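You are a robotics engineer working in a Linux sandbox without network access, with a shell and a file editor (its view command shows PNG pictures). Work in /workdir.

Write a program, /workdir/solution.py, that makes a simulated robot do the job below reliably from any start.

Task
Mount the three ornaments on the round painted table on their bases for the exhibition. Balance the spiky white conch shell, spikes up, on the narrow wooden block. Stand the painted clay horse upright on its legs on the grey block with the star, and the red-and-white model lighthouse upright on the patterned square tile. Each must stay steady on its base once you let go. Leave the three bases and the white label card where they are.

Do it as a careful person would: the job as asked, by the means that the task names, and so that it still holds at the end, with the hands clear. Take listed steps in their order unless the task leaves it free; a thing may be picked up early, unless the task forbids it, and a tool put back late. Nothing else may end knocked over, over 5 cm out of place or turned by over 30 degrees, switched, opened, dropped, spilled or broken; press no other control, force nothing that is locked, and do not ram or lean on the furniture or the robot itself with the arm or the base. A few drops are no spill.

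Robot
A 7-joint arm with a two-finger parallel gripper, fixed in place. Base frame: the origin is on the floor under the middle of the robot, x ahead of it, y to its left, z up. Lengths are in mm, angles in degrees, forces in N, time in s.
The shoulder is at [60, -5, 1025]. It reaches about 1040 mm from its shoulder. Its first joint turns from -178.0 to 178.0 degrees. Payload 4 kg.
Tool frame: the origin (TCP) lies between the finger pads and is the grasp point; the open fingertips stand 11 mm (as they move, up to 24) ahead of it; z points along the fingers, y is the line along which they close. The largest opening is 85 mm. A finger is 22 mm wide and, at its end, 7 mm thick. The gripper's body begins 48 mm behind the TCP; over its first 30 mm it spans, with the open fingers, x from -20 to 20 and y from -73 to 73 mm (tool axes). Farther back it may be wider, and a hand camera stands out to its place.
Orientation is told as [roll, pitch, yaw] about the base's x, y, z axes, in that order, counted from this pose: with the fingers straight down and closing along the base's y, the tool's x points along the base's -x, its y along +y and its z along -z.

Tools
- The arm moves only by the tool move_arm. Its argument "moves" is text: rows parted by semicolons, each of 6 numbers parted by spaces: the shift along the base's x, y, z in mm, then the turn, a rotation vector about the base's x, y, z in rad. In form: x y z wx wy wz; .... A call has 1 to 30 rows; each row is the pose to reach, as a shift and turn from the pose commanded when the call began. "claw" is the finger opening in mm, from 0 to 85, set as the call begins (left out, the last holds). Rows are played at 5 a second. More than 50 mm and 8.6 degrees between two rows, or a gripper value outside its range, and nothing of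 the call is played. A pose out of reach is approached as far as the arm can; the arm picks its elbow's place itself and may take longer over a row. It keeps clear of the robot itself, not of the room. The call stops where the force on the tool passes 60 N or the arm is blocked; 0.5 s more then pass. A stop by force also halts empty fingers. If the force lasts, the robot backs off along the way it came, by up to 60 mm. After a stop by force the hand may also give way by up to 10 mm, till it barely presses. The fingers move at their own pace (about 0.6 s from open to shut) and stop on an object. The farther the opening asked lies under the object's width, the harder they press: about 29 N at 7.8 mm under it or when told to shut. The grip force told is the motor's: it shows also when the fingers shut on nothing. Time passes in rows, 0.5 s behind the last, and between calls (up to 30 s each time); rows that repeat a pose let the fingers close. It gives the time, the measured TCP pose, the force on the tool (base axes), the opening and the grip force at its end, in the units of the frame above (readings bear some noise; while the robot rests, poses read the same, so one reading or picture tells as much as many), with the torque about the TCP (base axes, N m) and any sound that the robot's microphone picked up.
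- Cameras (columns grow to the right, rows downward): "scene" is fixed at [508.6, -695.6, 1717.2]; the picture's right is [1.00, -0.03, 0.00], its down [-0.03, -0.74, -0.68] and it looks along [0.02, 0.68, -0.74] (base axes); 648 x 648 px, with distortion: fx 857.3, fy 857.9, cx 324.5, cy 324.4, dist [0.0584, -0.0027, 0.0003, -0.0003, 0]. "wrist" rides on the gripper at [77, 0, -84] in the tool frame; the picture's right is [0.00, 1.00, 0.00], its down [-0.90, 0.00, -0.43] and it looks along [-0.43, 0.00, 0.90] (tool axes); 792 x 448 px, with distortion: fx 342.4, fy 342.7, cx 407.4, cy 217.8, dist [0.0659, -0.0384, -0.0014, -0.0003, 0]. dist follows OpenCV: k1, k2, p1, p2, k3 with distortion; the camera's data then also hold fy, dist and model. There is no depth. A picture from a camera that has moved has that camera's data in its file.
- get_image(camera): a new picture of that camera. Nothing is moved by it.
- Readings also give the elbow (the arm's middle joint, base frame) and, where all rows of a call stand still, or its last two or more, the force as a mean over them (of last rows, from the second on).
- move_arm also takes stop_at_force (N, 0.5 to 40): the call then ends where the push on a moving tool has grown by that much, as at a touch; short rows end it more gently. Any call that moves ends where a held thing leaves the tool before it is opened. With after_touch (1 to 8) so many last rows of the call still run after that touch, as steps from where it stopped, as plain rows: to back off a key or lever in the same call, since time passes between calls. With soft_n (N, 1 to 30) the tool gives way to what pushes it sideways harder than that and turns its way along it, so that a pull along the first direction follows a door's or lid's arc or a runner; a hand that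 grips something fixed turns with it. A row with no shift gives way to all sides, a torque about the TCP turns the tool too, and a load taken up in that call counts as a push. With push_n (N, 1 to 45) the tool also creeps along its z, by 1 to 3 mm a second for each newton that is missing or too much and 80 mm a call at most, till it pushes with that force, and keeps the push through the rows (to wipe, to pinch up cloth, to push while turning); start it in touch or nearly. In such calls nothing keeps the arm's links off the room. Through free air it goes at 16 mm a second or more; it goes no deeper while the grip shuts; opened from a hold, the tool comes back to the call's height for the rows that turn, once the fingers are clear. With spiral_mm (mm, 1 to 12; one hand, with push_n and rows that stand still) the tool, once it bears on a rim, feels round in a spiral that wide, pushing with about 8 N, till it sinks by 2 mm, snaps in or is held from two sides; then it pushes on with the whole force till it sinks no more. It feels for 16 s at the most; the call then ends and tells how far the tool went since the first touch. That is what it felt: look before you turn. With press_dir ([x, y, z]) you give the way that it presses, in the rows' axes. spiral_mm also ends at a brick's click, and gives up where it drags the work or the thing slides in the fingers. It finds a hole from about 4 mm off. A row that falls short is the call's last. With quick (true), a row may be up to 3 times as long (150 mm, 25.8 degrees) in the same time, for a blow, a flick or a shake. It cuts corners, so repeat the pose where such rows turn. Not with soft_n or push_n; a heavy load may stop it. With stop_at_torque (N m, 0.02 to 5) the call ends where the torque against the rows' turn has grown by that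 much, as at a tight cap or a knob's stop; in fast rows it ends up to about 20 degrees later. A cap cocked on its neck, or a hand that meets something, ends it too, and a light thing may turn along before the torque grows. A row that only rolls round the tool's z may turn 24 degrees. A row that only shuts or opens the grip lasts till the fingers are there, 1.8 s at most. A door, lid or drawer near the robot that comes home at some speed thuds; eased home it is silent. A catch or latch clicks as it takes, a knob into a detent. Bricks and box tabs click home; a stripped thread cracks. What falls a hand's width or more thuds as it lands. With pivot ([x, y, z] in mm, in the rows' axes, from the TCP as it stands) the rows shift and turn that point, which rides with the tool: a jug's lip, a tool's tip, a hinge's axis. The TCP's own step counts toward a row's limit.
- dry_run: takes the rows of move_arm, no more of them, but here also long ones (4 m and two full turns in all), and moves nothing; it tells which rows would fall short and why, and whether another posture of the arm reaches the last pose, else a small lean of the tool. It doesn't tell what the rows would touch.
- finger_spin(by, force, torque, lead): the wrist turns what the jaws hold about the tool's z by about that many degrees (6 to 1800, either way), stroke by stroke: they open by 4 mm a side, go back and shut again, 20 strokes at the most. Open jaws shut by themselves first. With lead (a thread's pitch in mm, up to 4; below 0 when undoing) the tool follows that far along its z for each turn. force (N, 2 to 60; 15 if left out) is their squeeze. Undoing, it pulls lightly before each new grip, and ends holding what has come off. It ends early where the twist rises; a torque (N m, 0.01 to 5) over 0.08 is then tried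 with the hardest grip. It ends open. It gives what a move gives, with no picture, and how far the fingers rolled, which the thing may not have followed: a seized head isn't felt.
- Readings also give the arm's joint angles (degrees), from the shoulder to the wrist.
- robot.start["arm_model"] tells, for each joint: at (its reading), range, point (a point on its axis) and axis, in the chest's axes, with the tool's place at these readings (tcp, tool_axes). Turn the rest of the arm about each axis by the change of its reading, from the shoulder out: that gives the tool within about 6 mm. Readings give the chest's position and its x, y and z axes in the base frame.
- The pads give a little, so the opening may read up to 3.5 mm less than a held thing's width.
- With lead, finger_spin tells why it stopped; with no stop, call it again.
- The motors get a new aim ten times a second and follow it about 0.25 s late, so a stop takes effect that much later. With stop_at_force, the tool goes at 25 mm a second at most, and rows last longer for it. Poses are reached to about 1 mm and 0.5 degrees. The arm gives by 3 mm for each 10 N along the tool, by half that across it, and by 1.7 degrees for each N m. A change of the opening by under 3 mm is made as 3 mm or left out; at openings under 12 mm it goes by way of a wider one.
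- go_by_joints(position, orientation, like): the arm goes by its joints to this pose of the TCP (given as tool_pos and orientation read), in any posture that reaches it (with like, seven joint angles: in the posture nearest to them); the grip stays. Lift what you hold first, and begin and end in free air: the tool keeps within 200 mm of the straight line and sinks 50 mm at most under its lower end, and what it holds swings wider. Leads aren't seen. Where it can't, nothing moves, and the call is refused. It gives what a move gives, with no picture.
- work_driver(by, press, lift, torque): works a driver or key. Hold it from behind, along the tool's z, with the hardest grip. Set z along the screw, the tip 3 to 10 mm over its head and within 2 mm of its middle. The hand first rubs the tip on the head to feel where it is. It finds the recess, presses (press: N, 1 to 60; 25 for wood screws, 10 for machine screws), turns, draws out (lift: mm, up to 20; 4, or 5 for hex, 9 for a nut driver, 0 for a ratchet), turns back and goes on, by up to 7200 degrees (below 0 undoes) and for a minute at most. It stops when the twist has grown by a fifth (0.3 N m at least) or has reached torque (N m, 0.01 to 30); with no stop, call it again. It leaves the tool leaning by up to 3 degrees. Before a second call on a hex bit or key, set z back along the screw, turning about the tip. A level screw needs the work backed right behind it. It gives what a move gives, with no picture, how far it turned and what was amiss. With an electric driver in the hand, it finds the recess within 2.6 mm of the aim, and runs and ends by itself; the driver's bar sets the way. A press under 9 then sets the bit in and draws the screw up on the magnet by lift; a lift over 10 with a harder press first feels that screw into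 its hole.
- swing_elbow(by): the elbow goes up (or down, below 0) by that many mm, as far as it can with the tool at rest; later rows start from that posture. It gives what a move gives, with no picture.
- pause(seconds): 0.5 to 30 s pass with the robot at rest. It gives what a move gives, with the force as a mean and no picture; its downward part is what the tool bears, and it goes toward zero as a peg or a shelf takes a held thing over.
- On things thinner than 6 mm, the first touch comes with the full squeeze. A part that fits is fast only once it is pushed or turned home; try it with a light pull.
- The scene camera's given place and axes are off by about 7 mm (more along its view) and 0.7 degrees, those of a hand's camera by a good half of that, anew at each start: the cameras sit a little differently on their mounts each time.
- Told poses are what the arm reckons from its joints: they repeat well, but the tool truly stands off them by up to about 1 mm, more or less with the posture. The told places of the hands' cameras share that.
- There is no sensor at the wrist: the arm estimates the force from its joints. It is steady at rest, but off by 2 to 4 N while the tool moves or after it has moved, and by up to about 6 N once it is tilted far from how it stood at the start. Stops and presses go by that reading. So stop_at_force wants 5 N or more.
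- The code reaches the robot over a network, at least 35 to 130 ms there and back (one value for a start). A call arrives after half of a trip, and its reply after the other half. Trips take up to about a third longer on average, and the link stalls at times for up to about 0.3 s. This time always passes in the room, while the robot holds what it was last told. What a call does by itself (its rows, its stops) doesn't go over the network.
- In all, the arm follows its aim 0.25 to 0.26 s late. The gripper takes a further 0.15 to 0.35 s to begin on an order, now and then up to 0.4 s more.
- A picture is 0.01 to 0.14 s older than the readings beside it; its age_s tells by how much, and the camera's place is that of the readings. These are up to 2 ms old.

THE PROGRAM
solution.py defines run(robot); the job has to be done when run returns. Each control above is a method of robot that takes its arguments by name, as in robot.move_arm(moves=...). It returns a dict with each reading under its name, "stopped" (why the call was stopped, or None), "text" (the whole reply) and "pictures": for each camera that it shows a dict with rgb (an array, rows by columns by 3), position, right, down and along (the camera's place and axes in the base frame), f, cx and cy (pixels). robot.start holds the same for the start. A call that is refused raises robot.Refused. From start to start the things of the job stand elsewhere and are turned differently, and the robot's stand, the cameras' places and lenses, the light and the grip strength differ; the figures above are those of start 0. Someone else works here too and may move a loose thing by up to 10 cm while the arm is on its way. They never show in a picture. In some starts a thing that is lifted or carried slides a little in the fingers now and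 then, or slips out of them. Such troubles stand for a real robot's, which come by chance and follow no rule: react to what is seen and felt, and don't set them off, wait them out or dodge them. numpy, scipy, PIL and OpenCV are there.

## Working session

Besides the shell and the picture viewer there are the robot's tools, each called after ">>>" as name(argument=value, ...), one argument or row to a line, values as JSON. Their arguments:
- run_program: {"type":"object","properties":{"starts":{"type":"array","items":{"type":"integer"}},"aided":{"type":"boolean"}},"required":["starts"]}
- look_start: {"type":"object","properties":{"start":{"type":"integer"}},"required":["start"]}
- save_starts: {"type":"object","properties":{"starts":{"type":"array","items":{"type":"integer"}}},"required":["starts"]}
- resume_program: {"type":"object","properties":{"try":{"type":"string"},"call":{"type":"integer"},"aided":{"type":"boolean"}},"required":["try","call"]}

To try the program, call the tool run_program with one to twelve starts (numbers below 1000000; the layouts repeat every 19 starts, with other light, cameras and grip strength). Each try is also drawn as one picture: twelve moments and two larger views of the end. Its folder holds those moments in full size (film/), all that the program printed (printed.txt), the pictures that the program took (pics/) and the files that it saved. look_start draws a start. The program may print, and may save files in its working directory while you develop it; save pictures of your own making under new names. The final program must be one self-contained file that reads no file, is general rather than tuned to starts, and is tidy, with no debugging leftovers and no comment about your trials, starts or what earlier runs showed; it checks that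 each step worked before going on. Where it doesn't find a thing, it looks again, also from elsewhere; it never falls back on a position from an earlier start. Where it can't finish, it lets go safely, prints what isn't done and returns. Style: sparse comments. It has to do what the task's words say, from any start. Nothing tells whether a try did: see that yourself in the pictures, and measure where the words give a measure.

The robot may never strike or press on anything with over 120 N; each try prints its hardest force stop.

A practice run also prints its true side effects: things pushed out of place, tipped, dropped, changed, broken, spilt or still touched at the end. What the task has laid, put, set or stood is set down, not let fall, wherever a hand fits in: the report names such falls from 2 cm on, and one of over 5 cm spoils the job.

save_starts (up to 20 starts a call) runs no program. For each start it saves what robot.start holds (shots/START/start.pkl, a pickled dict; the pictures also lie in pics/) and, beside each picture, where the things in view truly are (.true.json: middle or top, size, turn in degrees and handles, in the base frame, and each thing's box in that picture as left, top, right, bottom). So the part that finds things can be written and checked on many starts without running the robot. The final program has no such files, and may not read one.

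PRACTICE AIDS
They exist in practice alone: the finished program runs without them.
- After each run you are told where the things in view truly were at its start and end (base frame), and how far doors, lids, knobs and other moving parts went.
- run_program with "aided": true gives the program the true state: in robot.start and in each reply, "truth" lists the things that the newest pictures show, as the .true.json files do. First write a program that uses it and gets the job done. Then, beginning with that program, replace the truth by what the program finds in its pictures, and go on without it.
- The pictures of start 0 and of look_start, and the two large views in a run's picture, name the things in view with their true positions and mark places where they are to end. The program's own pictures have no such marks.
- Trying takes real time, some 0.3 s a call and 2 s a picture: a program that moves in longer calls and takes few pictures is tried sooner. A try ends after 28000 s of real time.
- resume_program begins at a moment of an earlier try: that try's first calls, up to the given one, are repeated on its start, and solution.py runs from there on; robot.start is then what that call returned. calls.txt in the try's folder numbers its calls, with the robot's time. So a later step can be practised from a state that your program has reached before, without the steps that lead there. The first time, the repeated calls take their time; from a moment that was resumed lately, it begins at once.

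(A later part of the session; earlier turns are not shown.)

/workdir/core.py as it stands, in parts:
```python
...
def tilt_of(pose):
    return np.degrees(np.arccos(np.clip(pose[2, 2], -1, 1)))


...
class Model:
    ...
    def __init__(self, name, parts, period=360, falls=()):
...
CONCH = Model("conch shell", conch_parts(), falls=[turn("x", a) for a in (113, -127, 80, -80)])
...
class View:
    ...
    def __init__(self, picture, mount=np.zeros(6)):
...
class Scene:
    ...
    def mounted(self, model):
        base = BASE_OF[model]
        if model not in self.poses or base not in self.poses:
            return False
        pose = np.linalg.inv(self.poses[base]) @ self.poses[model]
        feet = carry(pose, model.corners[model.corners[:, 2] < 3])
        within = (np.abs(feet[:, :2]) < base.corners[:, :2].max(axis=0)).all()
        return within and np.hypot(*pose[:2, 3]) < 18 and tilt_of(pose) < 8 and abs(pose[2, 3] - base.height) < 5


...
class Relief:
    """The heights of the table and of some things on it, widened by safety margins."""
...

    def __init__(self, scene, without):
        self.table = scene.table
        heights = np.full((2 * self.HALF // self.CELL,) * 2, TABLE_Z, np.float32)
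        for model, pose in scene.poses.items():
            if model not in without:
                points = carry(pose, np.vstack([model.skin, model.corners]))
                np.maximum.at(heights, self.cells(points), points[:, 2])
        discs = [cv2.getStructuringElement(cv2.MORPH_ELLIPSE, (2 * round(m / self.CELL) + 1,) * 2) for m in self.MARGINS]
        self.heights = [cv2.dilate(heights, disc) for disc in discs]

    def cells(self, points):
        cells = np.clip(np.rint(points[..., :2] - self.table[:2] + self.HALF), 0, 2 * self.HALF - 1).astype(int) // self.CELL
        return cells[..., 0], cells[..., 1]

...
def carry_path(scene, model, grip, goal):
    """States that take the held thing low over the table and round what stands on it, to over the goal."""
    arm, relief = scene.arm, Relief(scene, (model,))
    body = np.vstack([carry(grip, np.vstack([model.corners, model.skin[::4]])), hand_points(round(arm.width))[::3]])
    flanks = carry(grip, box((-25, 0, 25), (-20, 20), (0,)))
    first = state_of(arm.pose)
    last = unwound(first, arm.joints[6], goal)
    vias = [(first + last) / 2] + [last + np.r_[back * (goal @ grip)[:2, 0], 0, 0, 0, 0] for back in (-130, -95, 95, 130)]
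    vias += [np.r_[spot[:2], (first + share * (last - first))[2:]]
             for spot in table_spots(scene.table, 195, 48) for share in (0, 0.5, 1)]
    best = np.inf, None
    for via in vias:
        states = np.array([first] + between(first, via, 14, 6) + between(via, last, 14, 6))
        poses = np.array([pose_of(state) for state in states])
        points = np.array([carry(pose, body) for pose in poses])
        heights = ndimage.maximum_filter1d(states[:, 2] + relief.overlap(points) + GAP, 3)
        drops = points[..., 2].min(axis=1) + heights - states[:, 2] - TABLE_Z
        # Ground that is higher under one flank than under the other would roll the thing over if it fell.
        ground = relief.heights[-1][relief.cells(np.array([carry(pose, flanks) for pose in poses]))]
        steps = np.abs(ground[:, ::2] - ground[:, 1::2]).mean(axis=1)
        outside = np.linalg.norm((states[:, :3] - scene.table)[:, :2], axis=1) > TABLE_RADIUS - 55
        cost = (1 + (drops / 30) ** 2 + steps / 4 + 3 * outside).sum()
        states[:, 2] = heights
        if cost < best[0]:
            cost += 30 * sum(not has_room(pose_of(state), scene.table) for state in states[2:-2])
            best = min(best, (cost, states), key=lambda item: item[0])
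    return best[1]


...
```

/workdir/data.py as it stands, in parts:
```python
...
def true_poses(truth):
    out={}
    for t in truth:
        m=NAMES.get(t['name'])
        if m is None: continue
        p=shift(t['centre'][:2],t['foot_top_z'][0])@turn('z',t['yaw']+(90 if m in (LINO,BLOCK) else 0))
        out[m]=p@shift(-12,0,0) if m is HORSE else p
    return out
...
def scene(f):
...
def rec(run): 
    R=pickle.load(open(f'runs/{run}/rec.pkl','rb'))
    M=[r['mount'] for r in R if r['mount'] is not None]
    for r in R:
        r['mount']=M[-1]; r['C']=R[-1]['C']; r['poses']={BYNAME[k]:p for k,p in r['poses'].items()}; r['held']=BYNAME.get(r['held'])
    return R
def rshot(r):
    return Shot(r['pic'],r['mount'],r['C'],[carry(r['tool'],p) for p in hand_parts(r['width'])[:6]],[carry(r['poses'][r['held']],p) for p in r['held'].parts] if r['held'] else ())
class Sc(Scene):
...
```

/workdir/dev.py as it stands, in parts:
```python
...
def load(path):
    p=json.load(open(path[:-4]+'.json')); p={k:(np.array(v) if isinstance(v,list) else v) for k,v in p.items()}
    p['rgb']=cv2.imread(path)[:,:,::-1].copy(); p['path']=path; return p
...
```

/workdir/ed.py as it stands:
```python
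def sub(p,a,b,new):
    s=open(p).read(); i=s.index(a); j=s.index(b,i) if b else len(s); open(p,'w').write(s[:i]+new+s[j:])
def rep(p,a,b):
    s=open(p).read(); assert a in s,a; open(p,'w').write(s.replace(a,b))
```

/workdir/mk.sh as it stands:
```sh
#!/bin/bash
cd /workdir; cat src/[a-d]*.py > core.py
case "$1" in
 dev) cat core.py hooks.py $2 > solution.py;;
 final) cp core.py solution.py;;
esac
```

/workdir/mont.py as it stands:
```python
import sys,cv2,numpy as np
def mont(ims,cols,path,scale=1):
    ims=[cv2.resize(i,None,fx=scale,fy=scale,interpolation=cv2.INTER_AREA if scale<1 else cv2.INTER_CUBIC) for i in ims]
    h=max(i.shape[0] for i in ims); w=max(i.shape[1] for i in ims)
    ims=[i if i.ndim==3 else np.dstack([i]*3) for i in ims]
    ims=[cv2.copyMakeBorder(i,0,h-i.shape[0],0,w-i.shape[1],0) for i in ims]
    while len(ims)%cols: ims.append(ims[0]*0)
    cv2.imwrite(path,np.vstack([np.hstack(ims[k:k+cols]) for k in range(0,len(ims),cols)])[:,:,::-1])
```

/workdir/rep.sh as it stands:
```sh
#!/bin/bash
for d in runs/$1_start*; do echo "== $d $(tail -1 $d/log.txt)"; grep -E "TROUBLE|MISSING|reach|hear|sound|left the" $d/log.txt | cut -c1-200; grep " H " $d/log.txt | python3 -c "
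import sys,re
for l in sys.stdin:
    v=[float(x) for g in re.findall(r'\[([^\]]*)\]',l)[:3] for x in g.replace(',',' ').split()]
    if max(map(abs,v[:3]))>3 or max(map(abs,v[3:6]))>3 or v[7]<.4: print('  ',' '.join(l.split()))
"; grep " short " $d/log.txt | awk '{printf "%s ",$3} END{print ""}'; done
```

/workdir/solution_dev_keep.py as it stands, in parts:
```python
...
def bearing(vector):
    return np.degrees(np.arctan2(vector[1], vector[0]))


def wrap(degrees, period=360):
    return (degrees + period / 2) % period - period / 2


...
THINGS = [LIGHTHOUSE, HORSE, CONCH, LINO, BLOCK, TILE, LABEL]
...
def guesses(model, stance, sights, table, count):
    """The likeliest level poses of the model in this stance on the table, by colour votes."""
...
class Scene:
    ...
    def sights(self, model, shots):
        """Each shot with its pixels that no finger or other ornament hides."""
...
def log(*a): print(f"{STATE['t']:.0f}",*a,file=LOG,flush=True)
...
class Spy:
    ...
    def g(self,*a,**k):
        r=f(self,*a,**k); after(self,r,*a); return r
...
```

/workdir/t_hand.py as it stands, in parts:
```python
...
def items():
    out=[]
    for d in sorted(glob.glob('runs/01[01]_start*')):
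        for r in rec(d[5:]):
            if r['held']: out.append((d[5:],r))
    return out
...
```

>>> resume_program(
  try="runs/019_start104",
  call=22,
  aided=true,
)

```text
start 104: the program ran to its end; ended at 57 s after 7 calls; force stops 0; side effects: none; picture: runs/022_start104/film.png
truly, at the start (base frame, mm): clay horse middle [577.0, 250.0, 760.0], turned 180.0 degrees; lino block middle [624.0, 149.0, 713.0], turned -154.0 degrees; small model lighthouse middle [520.0, 130.0, 772.0], turned 180.0 degrees; painted tile middle [776.0, 289.0, 709.0], turned 115.0 degrees; conch shell middle [597.0, 23.0, 757.0], turned -179.0 degrees; wooden plaque middle [770.0, -10.0, 717.0], turned -90.0 degrees
truly, at the end (base frame, mm): clay horse middle [577.0, 250.0, 760.0], turned 180.0 degrees; lino block middle [624.0, 149.0, 713.0], turned -154.0 degrees; small model lighthouse middle [520.0, 130.0, 772.0], turned 180.0 degrees; painted tile middle [776.0, 289.0, 709.0], turned 115.0 degrees; conch shell middle [770.0, -11.0, 781.0], turned -180.0 degrees; wooden plaque middle [770.0, -1.0, 717.0], turned -87.0 degrees; exhibit label middle [840.0, 170.0, 724.0], turned -110.0 degrees; painted round table middle [685.0, 110.0, 352.0], turned 180.0 degrees
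start [772.3 -12.  784.9] 76.0 [('conch', [771.0, -12.0, 781.0], -180.0, 0), ('woode', [770.0, -1.0, 717.0], -87.0, 0)]
open [770.9 -10.3 784.9] 84.8 [('conch', [770.0, -11.0, 781.0], -180.0, 0), ('woode', [770.0, -1.0, 717.0], -87.0, 0)]
up30 [770.4 -10.4 814.3] 84.8 [('conch', [770.0, -11.0, 781.0], -180.0, 0), ('woode', [770.0, -1.0, 717.0], -87.0, 0)]
up [769.9 -11.  909.2] 84.8 [('conch', [770.0, -11.0, 781.0], -180.0, 0), ('woode', [770.0, -1.0, 717.0], -87.0, 0)]
```

```bash
cd /workdir && cat runs/0{08,09,10,11,19}_start*/log.txt 2>/dev/null | grep TROUBLE | cut -d' ' -f3- | sort | uniq -c | sort -rn; cat runs/0{10,11,19}_start*/log.txt | grep " H " | python3 -c "
import sys,re
for l in sys.stdin:
    v=[float(x) for g in re.findall(r'\[([^\]]*)\]',l)[:2] for x in g.replace(',',' ').split()]
    if v[2]>5: print(l.split()[2],v)
"
python3 - <<'E'
from ed import *
p='src/d_job.py'
rep(p,'def __init__(self, scene, without):','def __init__(self, scene, without, headroom=0):')
rep(p,'np.maximum.at(heights, self.cells(points), points[:, 2])','np.maximum.at(heights, self.cells(points), points[:, 2] + headroom)')
rep(p,'''    arm, relief = scene.arm, Relief(scene, (model,))
''','''    # What has room to slide down in the fingers needs headroom for that.
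    arm, relief = scene.arm, Relief(scene, (model,), 0 if model is CONCH else 7)
''')
p='src/c_scene.py'
rep(p,'''        return within and np.hypot(*pose[:2, 3]) < 18 and tilt_of(pose) < 8 and abs(pose[2, 3] - base.height) < 5''',
'''        centred = np.hypot(*pose[:2, 3]) < 18 and abs(pose[1, 3]) < 14
        return within and centred and tilt_of(pose) < 8 and abs(pose[2, 3] - base.height) < 5''')
E
./mk.sh dev; awk 'length>120' core.py | wc -l; awk 'length>126' core.py | wc -l; python3 -m pyflakes core.py 2>&1 | head
```

```text
      9 the conch shell is not where it was
      8 the conch shell slipped out of the fingers
      3 the ornament slipped out of the fingers
      2 the lighthouse did not touch down where it should
      2 the hand met something on its way to the conch shell
      2 the conch shell was not seen
      1 the lighthouse slipped out of the fingers
      1 the lighthouse is not where it was
      1 the grey block was not seen
      1 the grey block is not where it was
      1 the clay horse slipped out of the fingers
      1 the clay horse is not where it was
lighthouse [-1.4, 0.9, 7.7, -0.3, -0.3, 0.2]
lighthouse [-6.8, 0.6, 9.0, 0.1, 2.9, -1.9]
lighthouse [-4.9, 0.2, 6.3, -0.1, 1.7, 0.4]
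clay [-2.5, 0.8, 16.6, 1.8, 1.5, 0.0]
lighthouse [-6.2, 0.5, 6.3, 0.1, 2.5, -0.3]
conch [-0.2, 1.7, 5.4, 2.9, -0.1, 0.6]
clay [1.4, -0.2, 9.7, -0.3, -5.5, -0.2]
lighthouse [-0.6, 0.5, 13.8, 0.8, -1.0, 0.0]
lighthouse [-0.7, -0.0, 12.0, 0.3, -0.0, -0.4]
clay [1.0, 0.3, 12.6, 0.5, 4.1, -0.2]
12
1
python3.13: No module named pyflakes
```

```bash
cd /workdir && sed -i 's/0 if model is CONCH else 7)/0 if model is CONCH else 9)/' src/d_job.py && ./mk.sh dev && python3 -c "import ast;ast.parse(open('solution.py').read())" && echo ok
```

```text
ok
```

>>> run_program(
  starts=[112,113,114,115,116,117,118,119,120,121,122,123],
  aided=true,
)

```text
start 112: the program ran to its end; ended at 133 s after 70 calls; force stops 0; side effects: none; picture: runs/023_start112/film.png
truly, at the start (base frame, mm): clay horse middle [474.0, 124.0, 760.0], turned -13.0 degrees; lino block middle [678.0, 57.0, 713.0], turned 27.0 degrees; small model lighthouse middle [580.0, 48.0, 772.0], turned -86.0 degrees; painted tile middle [708.0, 184.0, 709.0], turned -109.0 degrees; conch shell middle [535.0, -110.0, 757.0], turned 180.0 degrees; wooden plaque middle [715.0, -81.0, 717.0], turned 75.0 degrees
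truly, at the end (base frame, mm): clay horse middle [682.0, 47.0, 776.0], turned -63.0 degrees; lino block middle [678.0, 57.0, 713.0], turned 27.0 degrees; small model lighthouse middle [708.0, 185.0, 780.0], turned -82.0 degrees; painted tile middle [708.0, 184.0, 709.0], turned -109.0 degrees; conch shell middle [713.0, -80.0, 781.0], turned 166.0 degrees; wooden plaque middle [715.0, -81.0, 717.0], turned 75.0 degrees; exhibit label middle [790.0, 70.0, 724.0], turned -110.0 degrees
All three ornaments stand on their bases.

start 113: the program ran to its end; ended at 130 s after 71 calls; force stops 0; side effects: none; picture: runs/023_start113/film.png
truly, at the start (base frame, mm): clay horse middle [565.0, 240.0, 760.0], turned 45.0 degrees; lino block middle [696.0, 103.0, 713.0], turned -71.0 degrees; small model lighthouse middle [554.0, 139.0, 772.0], turned -25.0 degrees; painted tile middle [695.0, 268.0, 709.0], turned 6.0 degrees; conch shell middle [585.0, -10.0, 757.0], turned 180.0 degrees; wooden plaque middle [831.0, 40.0, 717.0], turned -32.0 degrees
truly, at the end (base frame, mm): clay horse middle [706.0, 106.0, 776.0], turned 19.0 degrees; lino block middle [696.0, 103.0, 713.0], turned -71.0 degrees; small model lighthouse middle [693.0, 269.0, 780.0], turned -24.0 degrees; painted tile middle [695.0, 268.0, 709.0], turned 7.0 degrees; conch shell middle [831.0, 40.0, 781.0], turned -120.0 degrees; wooden plaque middle [831.0, 40.0, 717.0], turned -32.0 degrees; exhibit label middle [840.0, 170.0, 724.0], turned -110.0 degrees
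All three ornaments stand on their bases.

start 114: the program ran to its end; ended at 138 s after 72 calls; force stops 0; side effects: none; picture: runs/023_start114/film.png
truly, at the start (base frame, mm): clay horse middle [610.0, 199.0, 760.0], turned -168.0 degrees; lino block middle [626.0, 46.0, 713.0], turned -157.0 degrees; small model lighthouse middle [511.0, 40.0, 772.0], turned 135.0 degrees; painted tile middle [752.0, 136.0, 709.0], turned -97.0 degrees; conch shell middle [585.0, -60.0, 757.0], turned 180.0 degrees; wooden plaque middle [789.0, -13.0, 717.0], turned 48.0 degrees
truly, at the end (base frame, mm): clay horse middle [621.0, 58.0, 776.0], turned 113.0 degrees; lino block middle [626.0, 46.0, 713.0], turned -157.0 degrees; small model lighthouse middle [753.0, 137.0, 780.0], turned 147.0 degrees; painted tile middle [752.0, 136.0, 709.0], turned -97.0 degrees; conch shell middle [787.0, -12.0, 781.0], turned 137.0 degrees; wooden plaque middle [789.0, -13.0, 717.0], turned 48.0 degrees; exhibit label middle [840.0, 120.0, 724.0], turned -110.0 degrees
Looking again: the grey block is not where it was.
All three ornaments stand on their bases.

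start 115: the program ran to its end; ended at 177 s after 93 calls; force stops 0; side effects: none; picture: runs/023_start115/film.png
truly, at the start (base frame, mm): clay horse middle [422.0, 239.0, 760.0], turned 119.0 degrees; lino block middle [577.0, 156.0, 713.0], turned -153.0 degrees; small model lighthouse middle [454.0, 131.0, 772.0], turned -150.0 degrees; painted tile middle [606.0, 316.0, 709.0], turned -110.0 degrees; conch shell middle [485.0, 40.0, 757.0], turned 180.0 degrees; wooden plaque middle [670.0, 40.0, 717.0], turned -90.0 degrees; decorated bottle middle [430.0, 670.0, 1087.0], turned -140.0 degrees; exhibit label middle [740.0, 220.0, 724.0], turned -110.0 degrees; near radiator valve middle [875.0, 364.0, 1036.0], turned to 0.0 degrees (shut 0.0, open 180.0)
truly, at the end (base frame, mm): clay horse middle [574.0, 165.0, 776.0], turned 116.0 degrees; lino block middle [577.0, 156.0, 713.0], turned -153.0 degrees; small model lighthouse middle [605.0, 318.0, 780.0], turned -136.0 degrees; painted tile middle [606.0, 316.0, 709.0], turned -110.0 degrees; conch shell middle [667.0, 40.0, 781.0], turned -180.0 degrees; wooden plaque middle [670.0, 40.0, 717.0], turned -90.0 degrees; exhibit label middle [740.0, 220.0, 724.0], turned -110.0 degrees; near radiator valve middle [875.0, 364.0, 1036.0], turned to 0.0 degrees (shut 0.0, open 180.0)
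truly, parts that move: near radiator valve turns from 0 (shut) to 180 (open) degrees: 0 at the start, 0 to 0 on the way, 0 at the end
Looking again: the ornament slipped out of the fingers.
All three ornaments stand on their bases.

start 116: the program ran to its end; ended at 135 s after 71 calls; force stops 0; side effects: none; picture: runs/023_start116/film.png
truly, at the start (base frame, mm): clay horse middle [529.0, 183.0, 760.0], turned 74.0 degrees; lino block middle [754.0, 60.0, 713.0], turned -173.0 degrees; small model lighthouse middle [547.0, 64.0, 772.0], turned -24.0 degrees; painted tile middle [725.0, 197.0, 709.0], turned -77.0 degrees; conch shell middle [585.0, -60.0, 757.0], turned 180.0 degrees; wooden plaque middle [770.0, -60.0, 717.0], turned -90.0 degrees; decorated bottle middle [530.0, 570.0, 1087.0], turned -140.0 degrees
truly, at the end (base frame, mm): clay horse middle [754.0, 72.0, 776.0], turned 97.0 degrees; lino block middle [754.0, 60.0, 713.0], turned -173.0 degrees; small model lighthouse middle [725.0, 197.0, 780.0], turned -11.0 degrees; painted tile middle [725.0, 197.0, 709.0], turned -77.0 degrees; conch shell middle [766.0, -61.0, 781.0], turned -179.0 degrees; wooden plaque middle [770.0, -60.0, 717.0], turned -90.0 degrees; exhibit label middle [840.0, 120.0, 724.0], turned -110.0 degrees
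truly, parts that move: near radiator valve turns from 0 (shut) to 180 (open) degrees: 0 at the start, 0 to 0 on the way, 0 at the end
All three ornaments stand on their bases.

start 117: the program ran to its end; ended at 145 s after 71 calls; force stops 0; side effects: none; picture: runs/023_start117/film.png
truly, at the start (base frame, mm): clay horse middle [487.0, 283.0, 760.0], turned 64.0 degrees; lino block middle [627.0, 143.0, 713.0], turned -82.0 degrees; small model lighthouse middle [500.0, 145.0, 772.0], turned 131.0 degrees; painted tile middle [611.0, 255.0, 709.0], turned 41.0 degrees; conch shell middle [485.0, -10.0, 757.0], turned 180.0 degrees; wooden plaque middle [670.0, -10.0, 717.0], turned -90.0 degrees; exhibit label middle [740.0, 170.0, 724.0], turned -110.0 degrees
truly, at the end (base frame, mm): clay horse middle [637.0, 145.0, 776.0], turned 7.0 degrees; lino block middle [627.0, 143.0, 713.0], turned -82.0 degrees; small model lighthouse middle [612.0, 256.0, 780.0], turned 134.0 degrees; painted tile middle [611.0, 255.0, 709.0], turned 41.0 degrees; conch shell middle [671.0, -10.0, 781.0], turned -179.0 degrees; wooden plaque middle [670.0, -10.0, 717.0], turned -90.0 degrees; exhibit label middle [740.0, 170.0, 724.0], turned -110.0 degrees
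All three ornaments stand on their bases.

start 118: the program ran to its end; ended at 130 s after 70 calls; force stops 0; side effects: none; picture: runs/023_start118/film.png
truly, at the start (base frame, mm): clay horse middle [544.0, 231.0, 760.0], turned 10.0 degrees; lino block middle [629.0, 93.0, 713.0], turned -62.0 degrees; small model lighthouse middle [484.0, 137.0, 772.0], turned -162.0 degrees; painted tile middle [665.0, 246.0, 709.0], turned 81.0 degrees; conch shell middle [535.0, -10.0, 757.0], turned 180.0 degrees; wooden plaque middle [720.0, -10.0, 717.0], turned -90.0 degrees; decorated bottle middle [480.0, 620.0, 1087.0], turned -140.0 degrees; exhibit label middle [790.0, 170.0, 724.0], turned -110.0 degrees
truly, at the end (base frame, mm): clay horse middle [639.0, 97.0, 776.0], turned 28.0 degrees; lino block middle [629.0, 93.0, 713.0], turned -62.0 degrees; small model lighthouse middle [664.0, 247.0, 780.0], turned -163.0 degrees; painted tile middle [665.0, 246.0, 709.0], turned 81.0 degrees; conch shell middle [721.0, -10.0, 781.0], turned -179.0 degrees; wooden plaque middle [720.0, -10.0, 717.0], turned -90.0 degrees; exhibit label middle [790.0, 170.0, 724.0], turned -110.0 degrees; near radiator valve middle [925.0, 314.0, 1036.0], turned to 0.0 degrees (shut 0.0, open 180.0)
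truly, parts that move: near radiator valve turns from 0 (shut) to 180 (open) degrees: 0 at the start, 0 to 0 on the way, 0 at the end
All three ornaments stand on their bases.

start 119: the program ran to its end; ended at 136 s after 73 calls; force stops 0; side effects: none; picture: runs/023_start119/film.png
truly, at the start (base frame, mm): clay horse middle [532.0, 177.0, 760.0], turned 58.0 degrees; lino block middle [626.0, 46.0, 713.0], turned 60.0 degrees; small model lighthouse middle [500.0, 55.0, 772.0], turned -112.0 degrees; painted tile middle [672.0, 232.0, 709.0], turned 7.0 degrees; conch shell middle [535.0, -60.0, 757.0], turned 180.0 degrees; wooden plaque middle [771.0, -4.0, 717.0], turned -126.0 degrees; decorated bottle middle [480.0, 570.0, 1087.0], turned -140.0 degrees; exhibit label middle [790.0, 120.0, 724.0], turned -110.0 degrees
truly, at the end (base frame, mm): clay horse middle [635.0, 41.0, 776.0], turned -30.0 degrees; lino block middle [626.0, 46.0, 713.0], turned 60.0 degrees; small model lighthouse middle [674.0, 233.0, 780.0], turned -95.0 degrees; painted tile middle [672.0, 232.0, 709.0], turned 7.0 degrees; conch shell middle [771.0, -3.0, 781.0], turned 146.0 degrees; wooden plaque middle [771.0, -4.0, 717.0], turned -126.0 degrees; exhibit label middle [790.0, 120.0, 724.0], turned -110.0 degrees; near radiator valve middle [925.0, 264.0, 1036.0], turned to 0.0 degrees (shut 0.0, open 180.0)
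truly, parts that move: near radiator valve turns from 0 (shut) to 180 (open) degrees: 0 at the start, 0 to 0 on the way, 0 at the end
All three ornaments stand on their bases.

start 120: the program ran to its end; ended at 132 s after 70 calls; force stops 0; side effects: none; picture: runs/023_start120/film.png
truly, at the start (base frame, mm): clay horse middle [441.0, 230.0, 760.0], turned 81.0 degrees; lino block middle [584.0, 147.0, 713.0], turned 104.0 degrees; small model lighthouse middle [460.0, 89.0, 772.0], turned -167.0 degrees; painted tile middle [528.0, 266.0, 709.0], turned 78.0 degrees; conch shell middle [435.0, -10.0, 757.0], turned 180.0 degrees; wooden plaque middle [620.0, -10.0, 717.0], turned -90.0 degrees
truly, at the end (base frame, mm): clay horse middle [594.0, 150.0, 776.0], turned 15.0 degrees; lino block middle [584.0, 147.0, 713.0], turned 104.0 degrees; small model lighthouse middle [526.0, 265.0, 780.0], turned -158.0 degrees; painted tile middle [528.0, 266.0, 709.0], turned 78.0 degrees; conch shell middle [619.0, -12.0, 781.0], turned -180.0 degrees; wooden plaque middle [620.0, -10.0, 717.0], turned -90.0 degrees; exhibit label middle [690.0, 170.0, 724.0], turned -110.0 degrees
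All three ornaments stand on their bases.

start 121: the program ran to its end; ended at 165 s after 87 calls; force stops 0; side effects: none; picture: runs/023_start121/film.png
truly, at the start (base frame, mm): clay horse middle [605.0, 278.0, 760.0], turned 174.0 degrees; lino block middle [754.0, 150.0, 713.0], turned -167.0 degrees; small model lighthouse middle [559.0, 187.0, 772.0], turned 178.0 degrees; painted tile middle [726.0, 319.0, 709.0], turned 120.0 degrees; conch shell middle [527.0, 88.0, 757.0], turned 174.0 degrees; wooden plaque middle [770.0, 40.0, 717.0], turned -90.0 degrees; decorated bottle middle [530.0, 670.0, 1087.0], turned -140.0 degrees
truly, at the end (base frame, mm): clay horse middle [752.0, 162.0, 776.0], turned 103.0 degrees; lino block middle [754.0, 150.0, 713.0], turned -167.0 degrees; small model lighthouse middle [725.0, 320.0, 780.0], turned 175.0 degrees; painted tile middle [726.0, 319.0, 709.0], turned 120.0 degrees; conch shell middle [769.0, 39.0, 781.0], turned -179.0 degrees; wooden plaque middle [770.0, 40.0, 717.0], turned -90.0 degrees; exhibit label middle [840.0, 220.0, 724.0], turned -110.0 degrees; near radiator valve middle [975.0, 364.0, 1036.0], turned to 0.0 degrees (shut 0.0, open 180.0)
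truly, parts that move: near radiator valve turns from 0 (shut) to 180 (open) degrees: 0 at the start, 0 to 0 on the way, 0 at the end
Looking again: the conch shell is not where it was.
All three ornaments stand on their bases.

start 122: the program ran to its end; ended at 134 s after 71 calls; force stops 0; side effects: none; picture: runs/023_start122/film.png
truly, at the start (base frame, mm): clay horse middle [504.0, 156.0, 760.0], turned 150.0 degrees; lino block middle [509.0, 7.0, 713.0], turned 165.0 degrees; small model lighthouse middle [410.0, -13.0, 772.0], turned -92.0 degrees; painted tile middle [632.0, 182.0, 709.0], turned -156.0 degrees; conch shell middle [485.0, -110.0, 757.0], turned 180.0 degrees; wooden plaque middle [725.0, -75.0, 717.0], turned 106.0 degrees; exhibit label middle [740.0, 70.0, 724.0], turned -110.0 degrees
truly, at the end (base frame, mm): clay horse middle [513.0, 20.0, 776.0], turned 75.0 degrees; lino block middle [509.0, 7.0, 713.0], turned 165.0 degrees; small model lighthouse middle [633.0, 184.0, 780.0], turned -67.0 degrees; painted tile middle [632.0, 182.0, 709.0], turned -156.0 degrees; conch shell middle [726.0, -76.0, 781.0], turned -164.0 degrees; wooden plaque middle [725.0, -75.0, 717.0], turned 106.0 degrees; exhibit label middle [740.0, 70.0, 724.0], turned -110.0 degrees
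All three ornaments stand on their bases.

start 123: the program ran to its end; ended at 143 s after 74 calls; force stops 0; side effects: none; picture: runs/023_start123/film.png
truly, at the start (base frame, mm): clay horse middle [577.0, 250.0, 760.0], turned 180.0 degrees; lino block middle [624.0, 149.0, 713.0], turned -154.0 degrees; small model lighthouse middle [520.0, 130.0, 772.0], turned 180.0 degrees; painted tile middle [776.0, 289.0, 709.0], turned 115.0 degrees; conch shell middle [597.0, 23.0, 757.0], turned -179.0 degrees; wooden plaque middle [770.0, -10.0, 717.0], turned -90.0 degrees
truly, at the end (base frame, mm): clay horse middle [619.0, 160.0, 776.0], turned 115.0 degrees; lino block middle [624.0, 149.0, 713.0], turned -154.0 degrees; small model lighthouse middle [777.0, 290.0, 780.0], turned 180.0 degrees; painted tile middle [776.0, 289.0, 709.0], turned 115.0 degrees; conch shell middle [765.0, -11.0, 781.0], turned -180.0 degrees; wooden plaque middle [770.0, -10.0, 717.0], turned -90.0 degrees; exhibit label middle [840.0, 170.0, 724.0], turned -110.0 degrees; near radiator valve middle [975.0, 314.0, 1036.0], turned to 0.0 degrees (shut 0.0, open 180.0)
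truly, parts that move: near radiator valve turns from 0 (shut) to 180 (open) degrees: 0 at the start, 0 to 0 on the way, 0 at the end
All three ornaments stand on their bases.
```

```bash
cd /workdir && ./rep.sh 023 | cut -c1-190; grep -B2 "TROUBLE" runs/023_start114/log.txt | cut -c1-200; grep -h "stop_at_force" runs/023_*/log.txt | grep -v "force on the tool" | grep -E "stopped|reach" | head
```

```text
== runs/023_start112 133 end 246
   78 H clay horse d [-0.1 -0.2 0.2] [-0.1 1. -0. ] [0.89, 0.36] [677.9 54.8 42.2 -62.8 1.3] true [682.0, 47.0] 43.0 -63.0 0
-1.2 0.5 0.8 -0.5 -0.1 0.6 
== runs/023_start113 130 end 245
-1.0 1.9 -0.1 -0.1 1.0 0.3 
== runs/023_start114 138 end 254
123 TROUBLE the grey block is not where it was
-1.3 2.3 0.5 3.0 0.0 -0.0 
== runs/023_start115 177 end 310
46  .20 {} [571.4, 39.5, 799.7] [0.2, -0.4, 179.7] F [0.9, -0.3, 0.9] w 60.4 3.1 J [ 17  45  21  91 -20  48  12] stopped in row 8: the held thing left the tool; the commanded pose is 
46 TROUBLE the ornament slipped out of the fingers
48 TROUBLE the conch shell slipped out of the fingers
-1.1 -1.2 0.4 0.4 -0.2 0.3 0.3 
== runs/023_start116 135 end 255
-1.3 1.3 -0.5 -0.3 0.0 0.3 
== runs/023_start117 144 end 317
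-1.5 0.2 -0.2 -0.3 -0.4 0.2 
== runs/023_start118 130 end 259
-1.7 0.2 0.2 -0.7 -0.0 -0.1 
== runs/023_start119 136 end 260
-1.6 4.0 -0.5 -0.2 0.3 0.0 
== runs/023_start120 132 end 244
   76 H clay horse d [0.7 0.2 3.8] [-0.2 -3.9 0.4] [0.95, 0.59] [587.7 145.8 36.3 13.5 4.1] true [595.0, 149.0] 33.0 14.0 5
-1.1 0.5 0.2 0.0 0.4 1.4 
== runs/023_start121 165 end 300
36 TROUBLE the conch shell is not where it was
-1.6 0.5 0.3 2.6 0.3 0.7 
== runs/023_start122 134 end 264
-1.3 -0.5 0.6 -0.7 -0.2 0.1 
== runs/023_start123 143 end 278
   50 H conch shell d [-0.7 0.6 2.6] [-1.3 0.8 -0.1] [0.96, 0.34] [ 770.6 -12. 38.3 -180. 1.6] true [769.0, -11.0] 39.0 -180.0 2
-1.4 -1.5 -0.1 -0.4 0.1 0.4 
123  .61 {'claw': 85} [733.3, 127.5, 934.3] [0.0, 10.1, -157.0] F [-0.4, -0.6, -0.6] w 85.3 0.1 J [10 50  0 50 -2 70 14] 
123 C light 1.00 0.52 0.3 | clay  1.00 0.60 1.3 | conch 1.00 0.37 0.9 | grey  0.45 0.24 6.5 | woode 0.26 0.77 0.6 | tile 0.30 0.66 0.8 | label 1.00 0.31 0.7
123 TROUBLE the grey block is not where it was
```

```bash
cd /workdir && cat > stat.sh <<'E'
#!/bin/bash
python3 - "$@" <<'P'
import sys,re,glob,collections,numpy as np
S=collections.defaultdict(list)
for n in sys.argv[1:]:
  for f in glob.glob(f'/workdir/runs/{n}_start*/log.txt'):
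    for l in open(f):
        m=re.match(r'(\d+) S (.*?) \[(.*?)\] \[(.*?)\](?: true \[(.*?)\])?',l)
        if m:
            v=[float(x) for x in m[3].split()]; sc=[float(x) for x in m[4].split(',')]
            e=np.hypot(*(np.array(v[:2])-[float(x) for x in m[5].split(',')])) if m[5] else 0
            S[m[2]].append((sc[1]*min(1,sc[0]/.6),sc[0],e,f.split('/')[3],m[1]))
        elif 'MISSING' in l: print(f,l.strip())
for k,v in S.items():
    v.sort(); print(k,len(v),'median',round(v[len(v)//2][0],2),[(round(a,2),b,d[9:],t) for a,b,c,d,t in v[:4]],'maxerr',round(max(x[2] for x in v),1))
P
E
chmod +x stat.sh; ./stat.sh 019 023
```

```text
lighthouse 80 median 0.64 [(0.53, 3.88, '123', '14'), (0.55, 3.89, '123', '14'), (0.55, 4.12, '114', '13'), (0.55, 4.13, '114', '13')] maxerr 3.3
clay horse 80 median 0.59 [(0.53, 3.94, '100', '12'), (0.53, 3.95, '100', '12'), (0.54, 4.19, '117', '12'), (0.54, 4.24, '117', '12')] maxerr 10.4
conch shell 80 median 0.61 [(0.45, 4.61, '117', '12'), (0.46, 4.64, '117', '12'), (0.55, 4.78, '123', '14'), (0.56, 4.42, '114', '13')] maxerr 4.3
grey block 80 median 0.71 [(0.36, 1.81, '108', '157'), (0.43, 2.17, '106', '157'), (0.43, 4.91, '102', '13'), (0.47, 1.86, '104', '136')] maxerr 3.2
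wooden block 80 median 0.9 [(0.48, 4.13, '102', '13'), (0.5, 3.38, '122', '12'), (0.52, 4.09, '117', '12'), (0.58, 4.21, '101', '13')] maxerr 4.2
tile 80 median 0.68 [(0.49, 4.88, '113', '13'), (0.5, 4.98, '117', '12'), (0.52, 4.96, '102', '13'), (0.53, 4.86, '101', '13')] maxerr 4.4
label card 80 median 0.65 [(0.38, 1.06, '102', '13'), (0.38, 1.07, '102', '13'), (0.47, 3.88, '113', '13'), (0.48, 4.02, '114', '138')] maxerr 220.9
```

```bash
cd /workdir && grep -E " S | mount " runs/019_start102/log.txt | cut -c1-150 | head -24; grep -E " S | mount " runs/023_start117/log.txt | cut -c1-150 | head -16; python3 - <<'E'
import pickle,numpy as np,cv2
R=pickle.load(open('runs/019_start102/rec.pkl','rb')); Q=pickle.load(open('runs/023_start117/rec.pkl','rb'))
ims=[r['pic']['rgb'] for r in R[:5]]+[Q[0]['pic']['rgb']]
cv2.imwrite('v_a.png',np.vstack([np.hstack(ims[i:i+2]) for i in (0,2,4)])[...,::-1])
E
```

```text
13 S lighthouse [558.  188.1  -7.6 -19.6   0.1] [4.67, 0.63] true [559.0, 187.0] 0.0 178.0 0
13 S clay horse [613.3 278.1  -7.5 173.7   0.2] [4.98, 0.56] true [605.0, 278.0] 0.0 174.0 0
13 S conch shell [527.3  89.3  -7.7 173.5   0.8] [4.15, 0.57] true [527.0, 88.0] 0.0 174.0 0
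13 S grey block [751.5 151.   -0.  102.9   0. ] [4.91, 0.43] true [754.0, 150.0] 0.0 -167.0 0
13 S wooden block [769.8  42.9  -0.    0.1   0. ] [4.13, 0.48] true [770.0, 40.0] 0.0 -90.0 0
13 S tile [725.  316.8  -0.   29.8   0. ] [4.96, 0.52] true [726.0, 319.0] 0.0 120.0 0
13 S label card [626.4 269.2   0.   -5.4   0. ] [1.06, 0.38] true [840.0, 220.0] 0.0 -110.0 0
13 mount [-2.2  4.4  1.3] [ 0.1 -0.2 -0. ] [683. 160. 705.]
13 S lighthouse [558.2 187.6  -0.  -54.4   0. ] [4.57, 0.62] true [559.0, 187.0] 0.0 178.0 0
13 S clay horse [613.  277.7  -0.1 173.9   0. ] [4.94, 0.56] true [605.0, 278.0] 0.0 174.0 0
13 S conch shell [527.9  88.5  -0.  173.9   0. ] [3.91, 0.58] true [527.0, 88.0] 0.0 174.0 0
13 S grey block [753.7 150.9  -0.  103.2   0. ] [4.91, 0.67] true [754.0, 150.0] 0.0 -167.0 0
13 S wooden block [769.2  41.   -0.    0.1   0. ] [4.02, 0.91] true [770.0, 40.0] 0.0 -90.0 0
13 S tile [725.  320.3  -0.   30.6   0. ] [4.85, 0.71] true [726.0, 319.0] 0.0 120.0 0
13 S label card [625.3 272.    0.   -8.1   0. ] [1.07, 0.38] true [840.0, 220.0] 0.0 -110.0 0
140 S lighthouse [ 725.   320.7    8.  -102.4    0. ] [3.99, 0.58] true [726.0, 320.0] 8.0 -172.0 0
140 S clay horse [752.9 153.8  16.4 103.9   0. ] [4.99, 0.59] true [751.0, 161.0] 16.0 104.0 0
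140 S conch shell [ 770.7   39.9   24.  -179.5    0. ] [3.28, 0.65] true [770.0, 39.0] 24.0 -180.0 0
140 S grey block [754.4 150.8  -0.  103.4   0. ] [1.88, 0.51] true [754.0, 150.0] 0.0 -167.0 0
140 S wooden block [769.6  40.9  -0.    0.2   0. ] [1.06, 0.73] true [770.0, 40.0] 0.0 -90.0 0
140 S tile [725.3 320.3  -0.   30.5   0. ] [1.63, 0.68] true [726.0, 319.0] 0.0 120.0 0
140 S label card [839.2 220.9  -0.   70.1   0. ] [3.97, 0.61] true [840.0, 220.0] 0.0 -110.0 0
12 S lighthouse [498.9 145.6  -6.6  76.2   0.1] [4.93, 0.59] true [500.0, 145.0] 0.0 131.0 0
12 S clay horse [482.2 277.3  -7.5  63.9   0.2] [4.24, 0.54] true [487.0, 283.0] 0.0 64.0 0
12 S conch shell [484.7  -9.4  -6.7 179.6   0.5] [4.64, 0.46] true [485.0, -10.0] 0.0 180.0 0
12 S grey block [625.1 142.8  -0.    7.1   0. ] [5.0, 0.54] true [627.0, 143.0] 0.0 -82.0 0
12 S wooden block [668.2  -8.5  -0.    0.6   0. ] [4.09, 0.52] true [670.0, -10.0] 0.0 -90.0 0
12 S tile [609.2 253.8  -0.   41.2   0. ] [4.98, 0.5] true [611.0, 255.0] 0.0 41.0 0
12 S label card [738.2 170.4  -0.   71.1   0. ] [4.18, 0.48] true [740.0, 170.0] 0.0 -110.0 0
12 mount [-3.8  4.3 -1.1] [-0.1  0.1 -0.6] [581. 109. 705.]
12 S lighthouse [498.8 145.1   0.   21.5   0. ] [4.87, 0.59] true [500.0, 145.0] 0.0 131.0 0
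12 S clay horse [481.2 276.4  -0.1  64.3   0. ] [4.19, 0.54] true [487.0, 283.0] 0.0 64.0 0
12 S conch shell [ 485.7  -10.1    0.  -180.     0. ] [4.61, 0.45] true [485.0, -10.0] 0.0 180.0 0
12 S grey block [625.5 143.5  -0.    7.6   0. ] [5.0, 0.74] true [627.0, 143.0] 0.0 -82.0 0
12 S wooden block [668.7  -9.6  -0.    0.2   0. ] [4.05, 0.9] true [670.0, -10.0] 0.0 -90.0 0
12 S tile [609.4 255.6  -0.   41.5   0. ] [4.95, 0.59] true [611.0, 255.0] 0.0 41.0 0
12 S label card [738.8 170.5  -0.   70.    0. ] [4.07, 0.57] true [740.0, 170.0] 0.0 -110.0 0
144 S lighthouse [ 610.   256.     8.  -155.4    0. ] [3.93, 0.62] true [612.0, 256.0] 8.0 134.0 0
```

View /workdir/v_a.png

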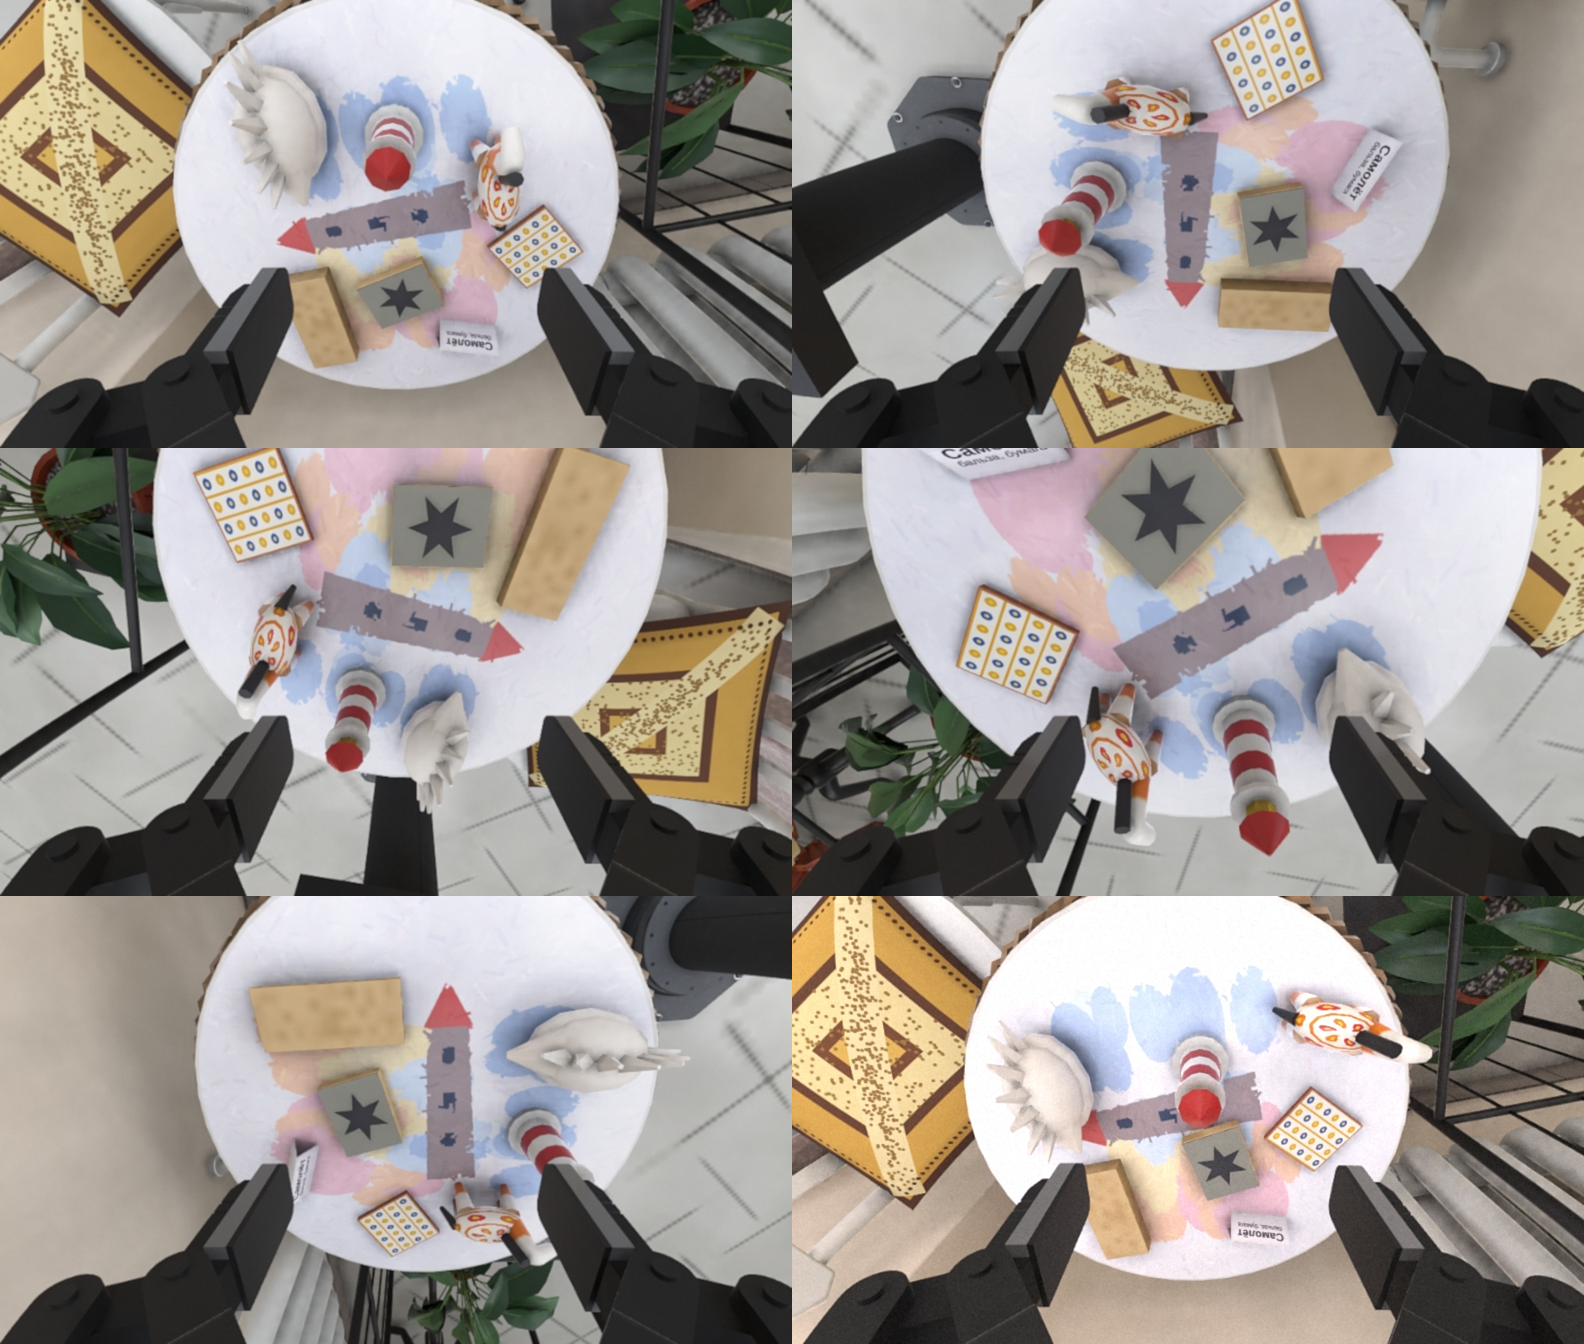

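```bash
cd /workdir && cat data.py | head -40; cat t_loc.py; ls runs | cut -c1-3 | uniq -c
```

```text
from core import *
import pickle,glob,time,os
from mont import mont
np.set_printoptions(suppress=True,precision=2,linewidth=170)
NAMES={'clay horse':HORSE,'lino block':LINO,'small model lighthouse':LIGHTHOUSE,'painted tile':TILE,'conch shell':CONCH,'wooden plaque':BLOCK,'exhibit label':LABEL}
def true_poses(truth):
    out={}
    for t in truth:
        m=NAMES.get(t['name'])
        if m is None: continue
        p=shift(t['centre'][:2],t['foot_top_z'][0])@turn('z',t['yaw']+(90 if m in (LINO,BLOCK) else 0))
        out[m]=p@shift(-12,0,0) if m is HORSE else p
    return out
FILES=[f for f in sorted(glob.glob('runs/00[89]_start*/shots.pkl')) if '008_start8' not in f]
def scene(f):
    S=pickle.load(open(f,'rb')); last={}
    for s in S[::-1]: last.update(true_poses(s['truth']))
    for s in S:
        last={**last,**true_poses(s['truth'])}; s['poses']=last
        s['tool']=shift(s['pos'])@turn('xyz',s['ori'])@DOWNWARD
    mf=f[:-9]+'mount.npy'
    if not os.path.exists(mf): np.save(mf,find_mount([View(s['pic']) for s in S[:4]],S[0]['C']))
    return S,np.load(mf)

def shots_of(S,m,I=None):
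    return [Shot(s['pic'],m,s['C'],[carry(s['tool'],p) for p in hand_parts(s['width'])[:6]]) for s in (S if I is None else [S[i] for i in I])]
def sights_of(model,shots,poses):
    out=[]
    for v in shots:
        fr=v.free.copy(); d=lambda o:np.linalg.norm(carry(poses[o],o.middle)-v.eye)
        for o,q in poses.items():
            if o is not model and o in BASE_OF and (model not in BASE_OF or (model in poses and d(o)<d(model))): v.blank_out(fr,[carry(q,p) for p in o.parts],3)
        out.append((v,fr))
    return out
def draw(model,pose,shot,free,size=240,half=95):
    c=carry(pose,model.middle); c0=shot.project(c); s=size/2/(half*shot.focal[0]/np.linalg.norm(shot.eye-c))
    M=np.array([[s,0,size/2-s*c0[0]],[0,s,size/2-s*c0[1]]]); im=cv2.warpAffine(shot.rgb,M,(size,size),flags=cv2.INTER_CUBIC)
    for u in outline(model,pose,shot,free)[1]@M[:,:2].T+M[:,2]: cv2.circle(im,tuple(np.round(u).astype(int)),1,(0,200,0),-1)
    return im
def err(model,p,q):
from data import *
import multiprocessing as mp,sys
def one(a):
    cv2.setNumThreads(0); run,i0=a
    R=rec(run); rs=(R[i0:]+R)[:5]; shots=[rshot(r) for r in rs]; sc=Sc(rs[0]); sc.poses={m:p for m,p in sc.poses.items() if m not in BASE_OF}; T={}; t0=time.time()
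    for r in rs: T.update({NAMES[t['name']]:t for t in r['truth'] if t['name'] in NAMES})
    out=[]
    for m in THINGS: sc.locate(m,shots)
    for m in THINGS[:3]:
        if m not in sc.poses: out.append(f'{m.name[:5]} MISSING tilt {T[m]["tilt"]}'); continue
        p=sc.poses[m]; c=carry(p,{CONCH:[-1.5,0,52],HORSE:[12,0,55],LIGHTHOUSE:[0,0,67.5]}[m])
        out.append(f'{m.name[:5]} {np.linalg.norm(c-T[m]["centre"]):.0f} {tilt_of(p):.0f}/{T[m]["tilt"]} {judge(m,p,sc.sights(m,shots))[1]:.2f}')
    return f'{run} {i0} '+' | '.join(out)+f' {len(sc.poses)} {time.time()-t0:.0f}s'
if __name__=='__main__':
    with mp.Pool(2) as p: print('\n'.join(p.map(one,[(f'012_start{s}',i) for s in (0,3,8,10,12,17) for i in (-10,-5)]+[('011_start3',0),('011_start38',7),('011_start51',31),('011_start39',0),('011_start54',0)])))
      1 002
      1 003
      1 004
      1 005
      1 006
      1 007
     12 008
     12 009
      2 010
     12 011
      6 012
      1 013
      1 014
      1 015
      1 016
      1 017
      1 018
     12 019
      1 020
      1 021
      1 022
     12 023
```

```bash
cd /workdir && sed -n 40,80p data.py; cat > t_label.py <<'E'
from data import *
import multiprocessing as mp,sys
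RUNS=[f.split('/')[1] for n in ('010','011','019','023') for f in sorted(glob.glob(f'runs/{n}_start*/rec.pkl'))]
def one(run):
    cv2.setNumThreads(0); R=rec(run); out=[]
    for rs in (R[:5],R[-5:]):
        T={}
        for r in R[::-1]+rs: T.update(true_poses(r['truth']))
        shots=[rshot(dict(r,mount=R[-1]['mount'],C=R[-1]['C'])) for r in rs]; sc=Sc(R[-1]); sc.poses=dict(T); o=[]
        for m in THINGS:
            si=sc.sights(m,shots); G=guesses(m,np.eye(4),si,sc.table,30)
            per=m.period or 1
            rank=next((i for i,g in enumerate(G) if np.linalg.norm((g-T[m])[:2,3])<14 and abs(wrap(bearing(g[:3,0])-bearing(T[m][:3,0]),per))<25),99)
            if rank>0: o.append(f'{m.name[:5]}:{rank}')
        out.append(' '.join(o))
    return run+'  '+' || '.join(out)
if __name__=='__main__':
    with mp.Pool(2) as p: print('\n'.join(p.map(one,RUNS,1)))
E
export OMP_NUM_THREADS=1 OPENBLAS_NUM_THREADS=1; time python3 t_label.py
```

```text
def err(model,p,q):
    d=np.linalg.inv(q)@p; return np.r_[d[:2,3],wrap(bearing(d[:3,0]),model.period) if model.period else 0]
BYNAME={m.name:m for m in THINGS}
def rec(run): 
    R=pickle.load(open(f'runs/{run}/rec.pkl','rb'))
    M=[r['mount'] for r in R if r['mount'] is not None]
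    for r in R:
        r['mount']=M[-1]; r['C']=R[-1]['C']; r['poses']={BYNAME[k]:p for k,p in r['poses'].items()}; r['held']=BYNAME.get(r['held'])
    return R
def rshot(r):
    return Shot(r['pic'],r['mount'],r['C'],[carry(r['tool'],p) for p in hand_parts(r['width'])[:6]],[carry(r['poses'][r['held']],p) for p in r['held'].parts] if r['held'] else ())
class Sc(Scene):
    def __init__(s,r): s.poses=dict(r['poses']); s.table=r['C']; s.mount=r['mount']; s.doubts={}
def overlay(model,pose,shot,im=None,col=(0,220,0)):
    im=shot.rgb.copy() if im is None else im
    for u in outline(model,pose,shot,shot.free)[1]: cv2.circle(im,tuple(np.round(u).astype(int)),1,col,-1)
    return im
010_start2  conch:1 || conch:1 grey :1 woode:99
010_start3  conch:1 || conch:1 grey :1 woode:1 tile:2
011_start3  conch:1 || conch:1 grey :3 tile:2
011_start38  conch:1 label:3 || conch:1 grey :2 tile:3
011_start39  conch:1 || conch:1 grey :2
011_start42  conch:1 || conch:1 grey :3 woode:99 label:99
011_start45  conch:1 || conch:1 grey :1
011_start47  conch:1 || conch:1 grey :3 woode:99 tile:2
011_start49   || grey :1 tile:2
011_start51  conch:1 label:3 || conch:1 grey :2 woode:99 tile:3
011_start52  conch:1 || conch:1 tile:2
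011_start53  conch:1 || conch:1 grey :1 tile:2
011_start54  conch:1 || conch:1
011_start56  conch:1 || conch:1 grey :2 tile:1
019_start100  clay :1 conch:1 || conch:1 grey :3 tile:3
019_start101  conch:1 || conch:1 grey :1
019_start102  conch:1 label:3 || conch:1
019_start103  conch:1 || conch:1 grey :6 tile:1
019_start104  conch:1 || conch:1 grey :4
019_start105  conch:1 || conch:1 grey :2 tile:2
019_start106   || grey :4 tile:3
019_start107  conch:1 || conch:1 grey :4 tile:1
019_start108  conch:1 || conch:1 grey :2 woode:99 tile:5
019_start109  conch:1 || conch:1 grey :2 tile:1 label:99
019_start110  conch:1 || conch:1 grey :1 tile:3 label:1
019_start111  conch:1 || conch:1 grey :3
023_start112  conch:1 || conch:1 grey :3 woode:1 tile:1
023_start113  conch:1 || conch:1 grey :3 tile:3
023_start114  conch:1 || conch:1 grey :2
023_start115  conch:1 || conch:1 grey :1 woode:99
023_start116  conch:1 || conch:1 grey :2
023_start117  conch:99 || conch:1 grey :2 tile:2
023_start118  conch:1 || conch:1 grey :2
023_start119  clay :1 conch:1 || conch:1 grey :2 tile:3
023_start120  conch:1 || conch:1 grey :1 tile:5
023_start121   || conch:1
023_start122  conch:1 || conch:1 grey :3 tile:2
023_start123  conch:1 || conch:1 grey :4
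real	0m35.466s
user	1m5.006s
sys	0m1.501s
```

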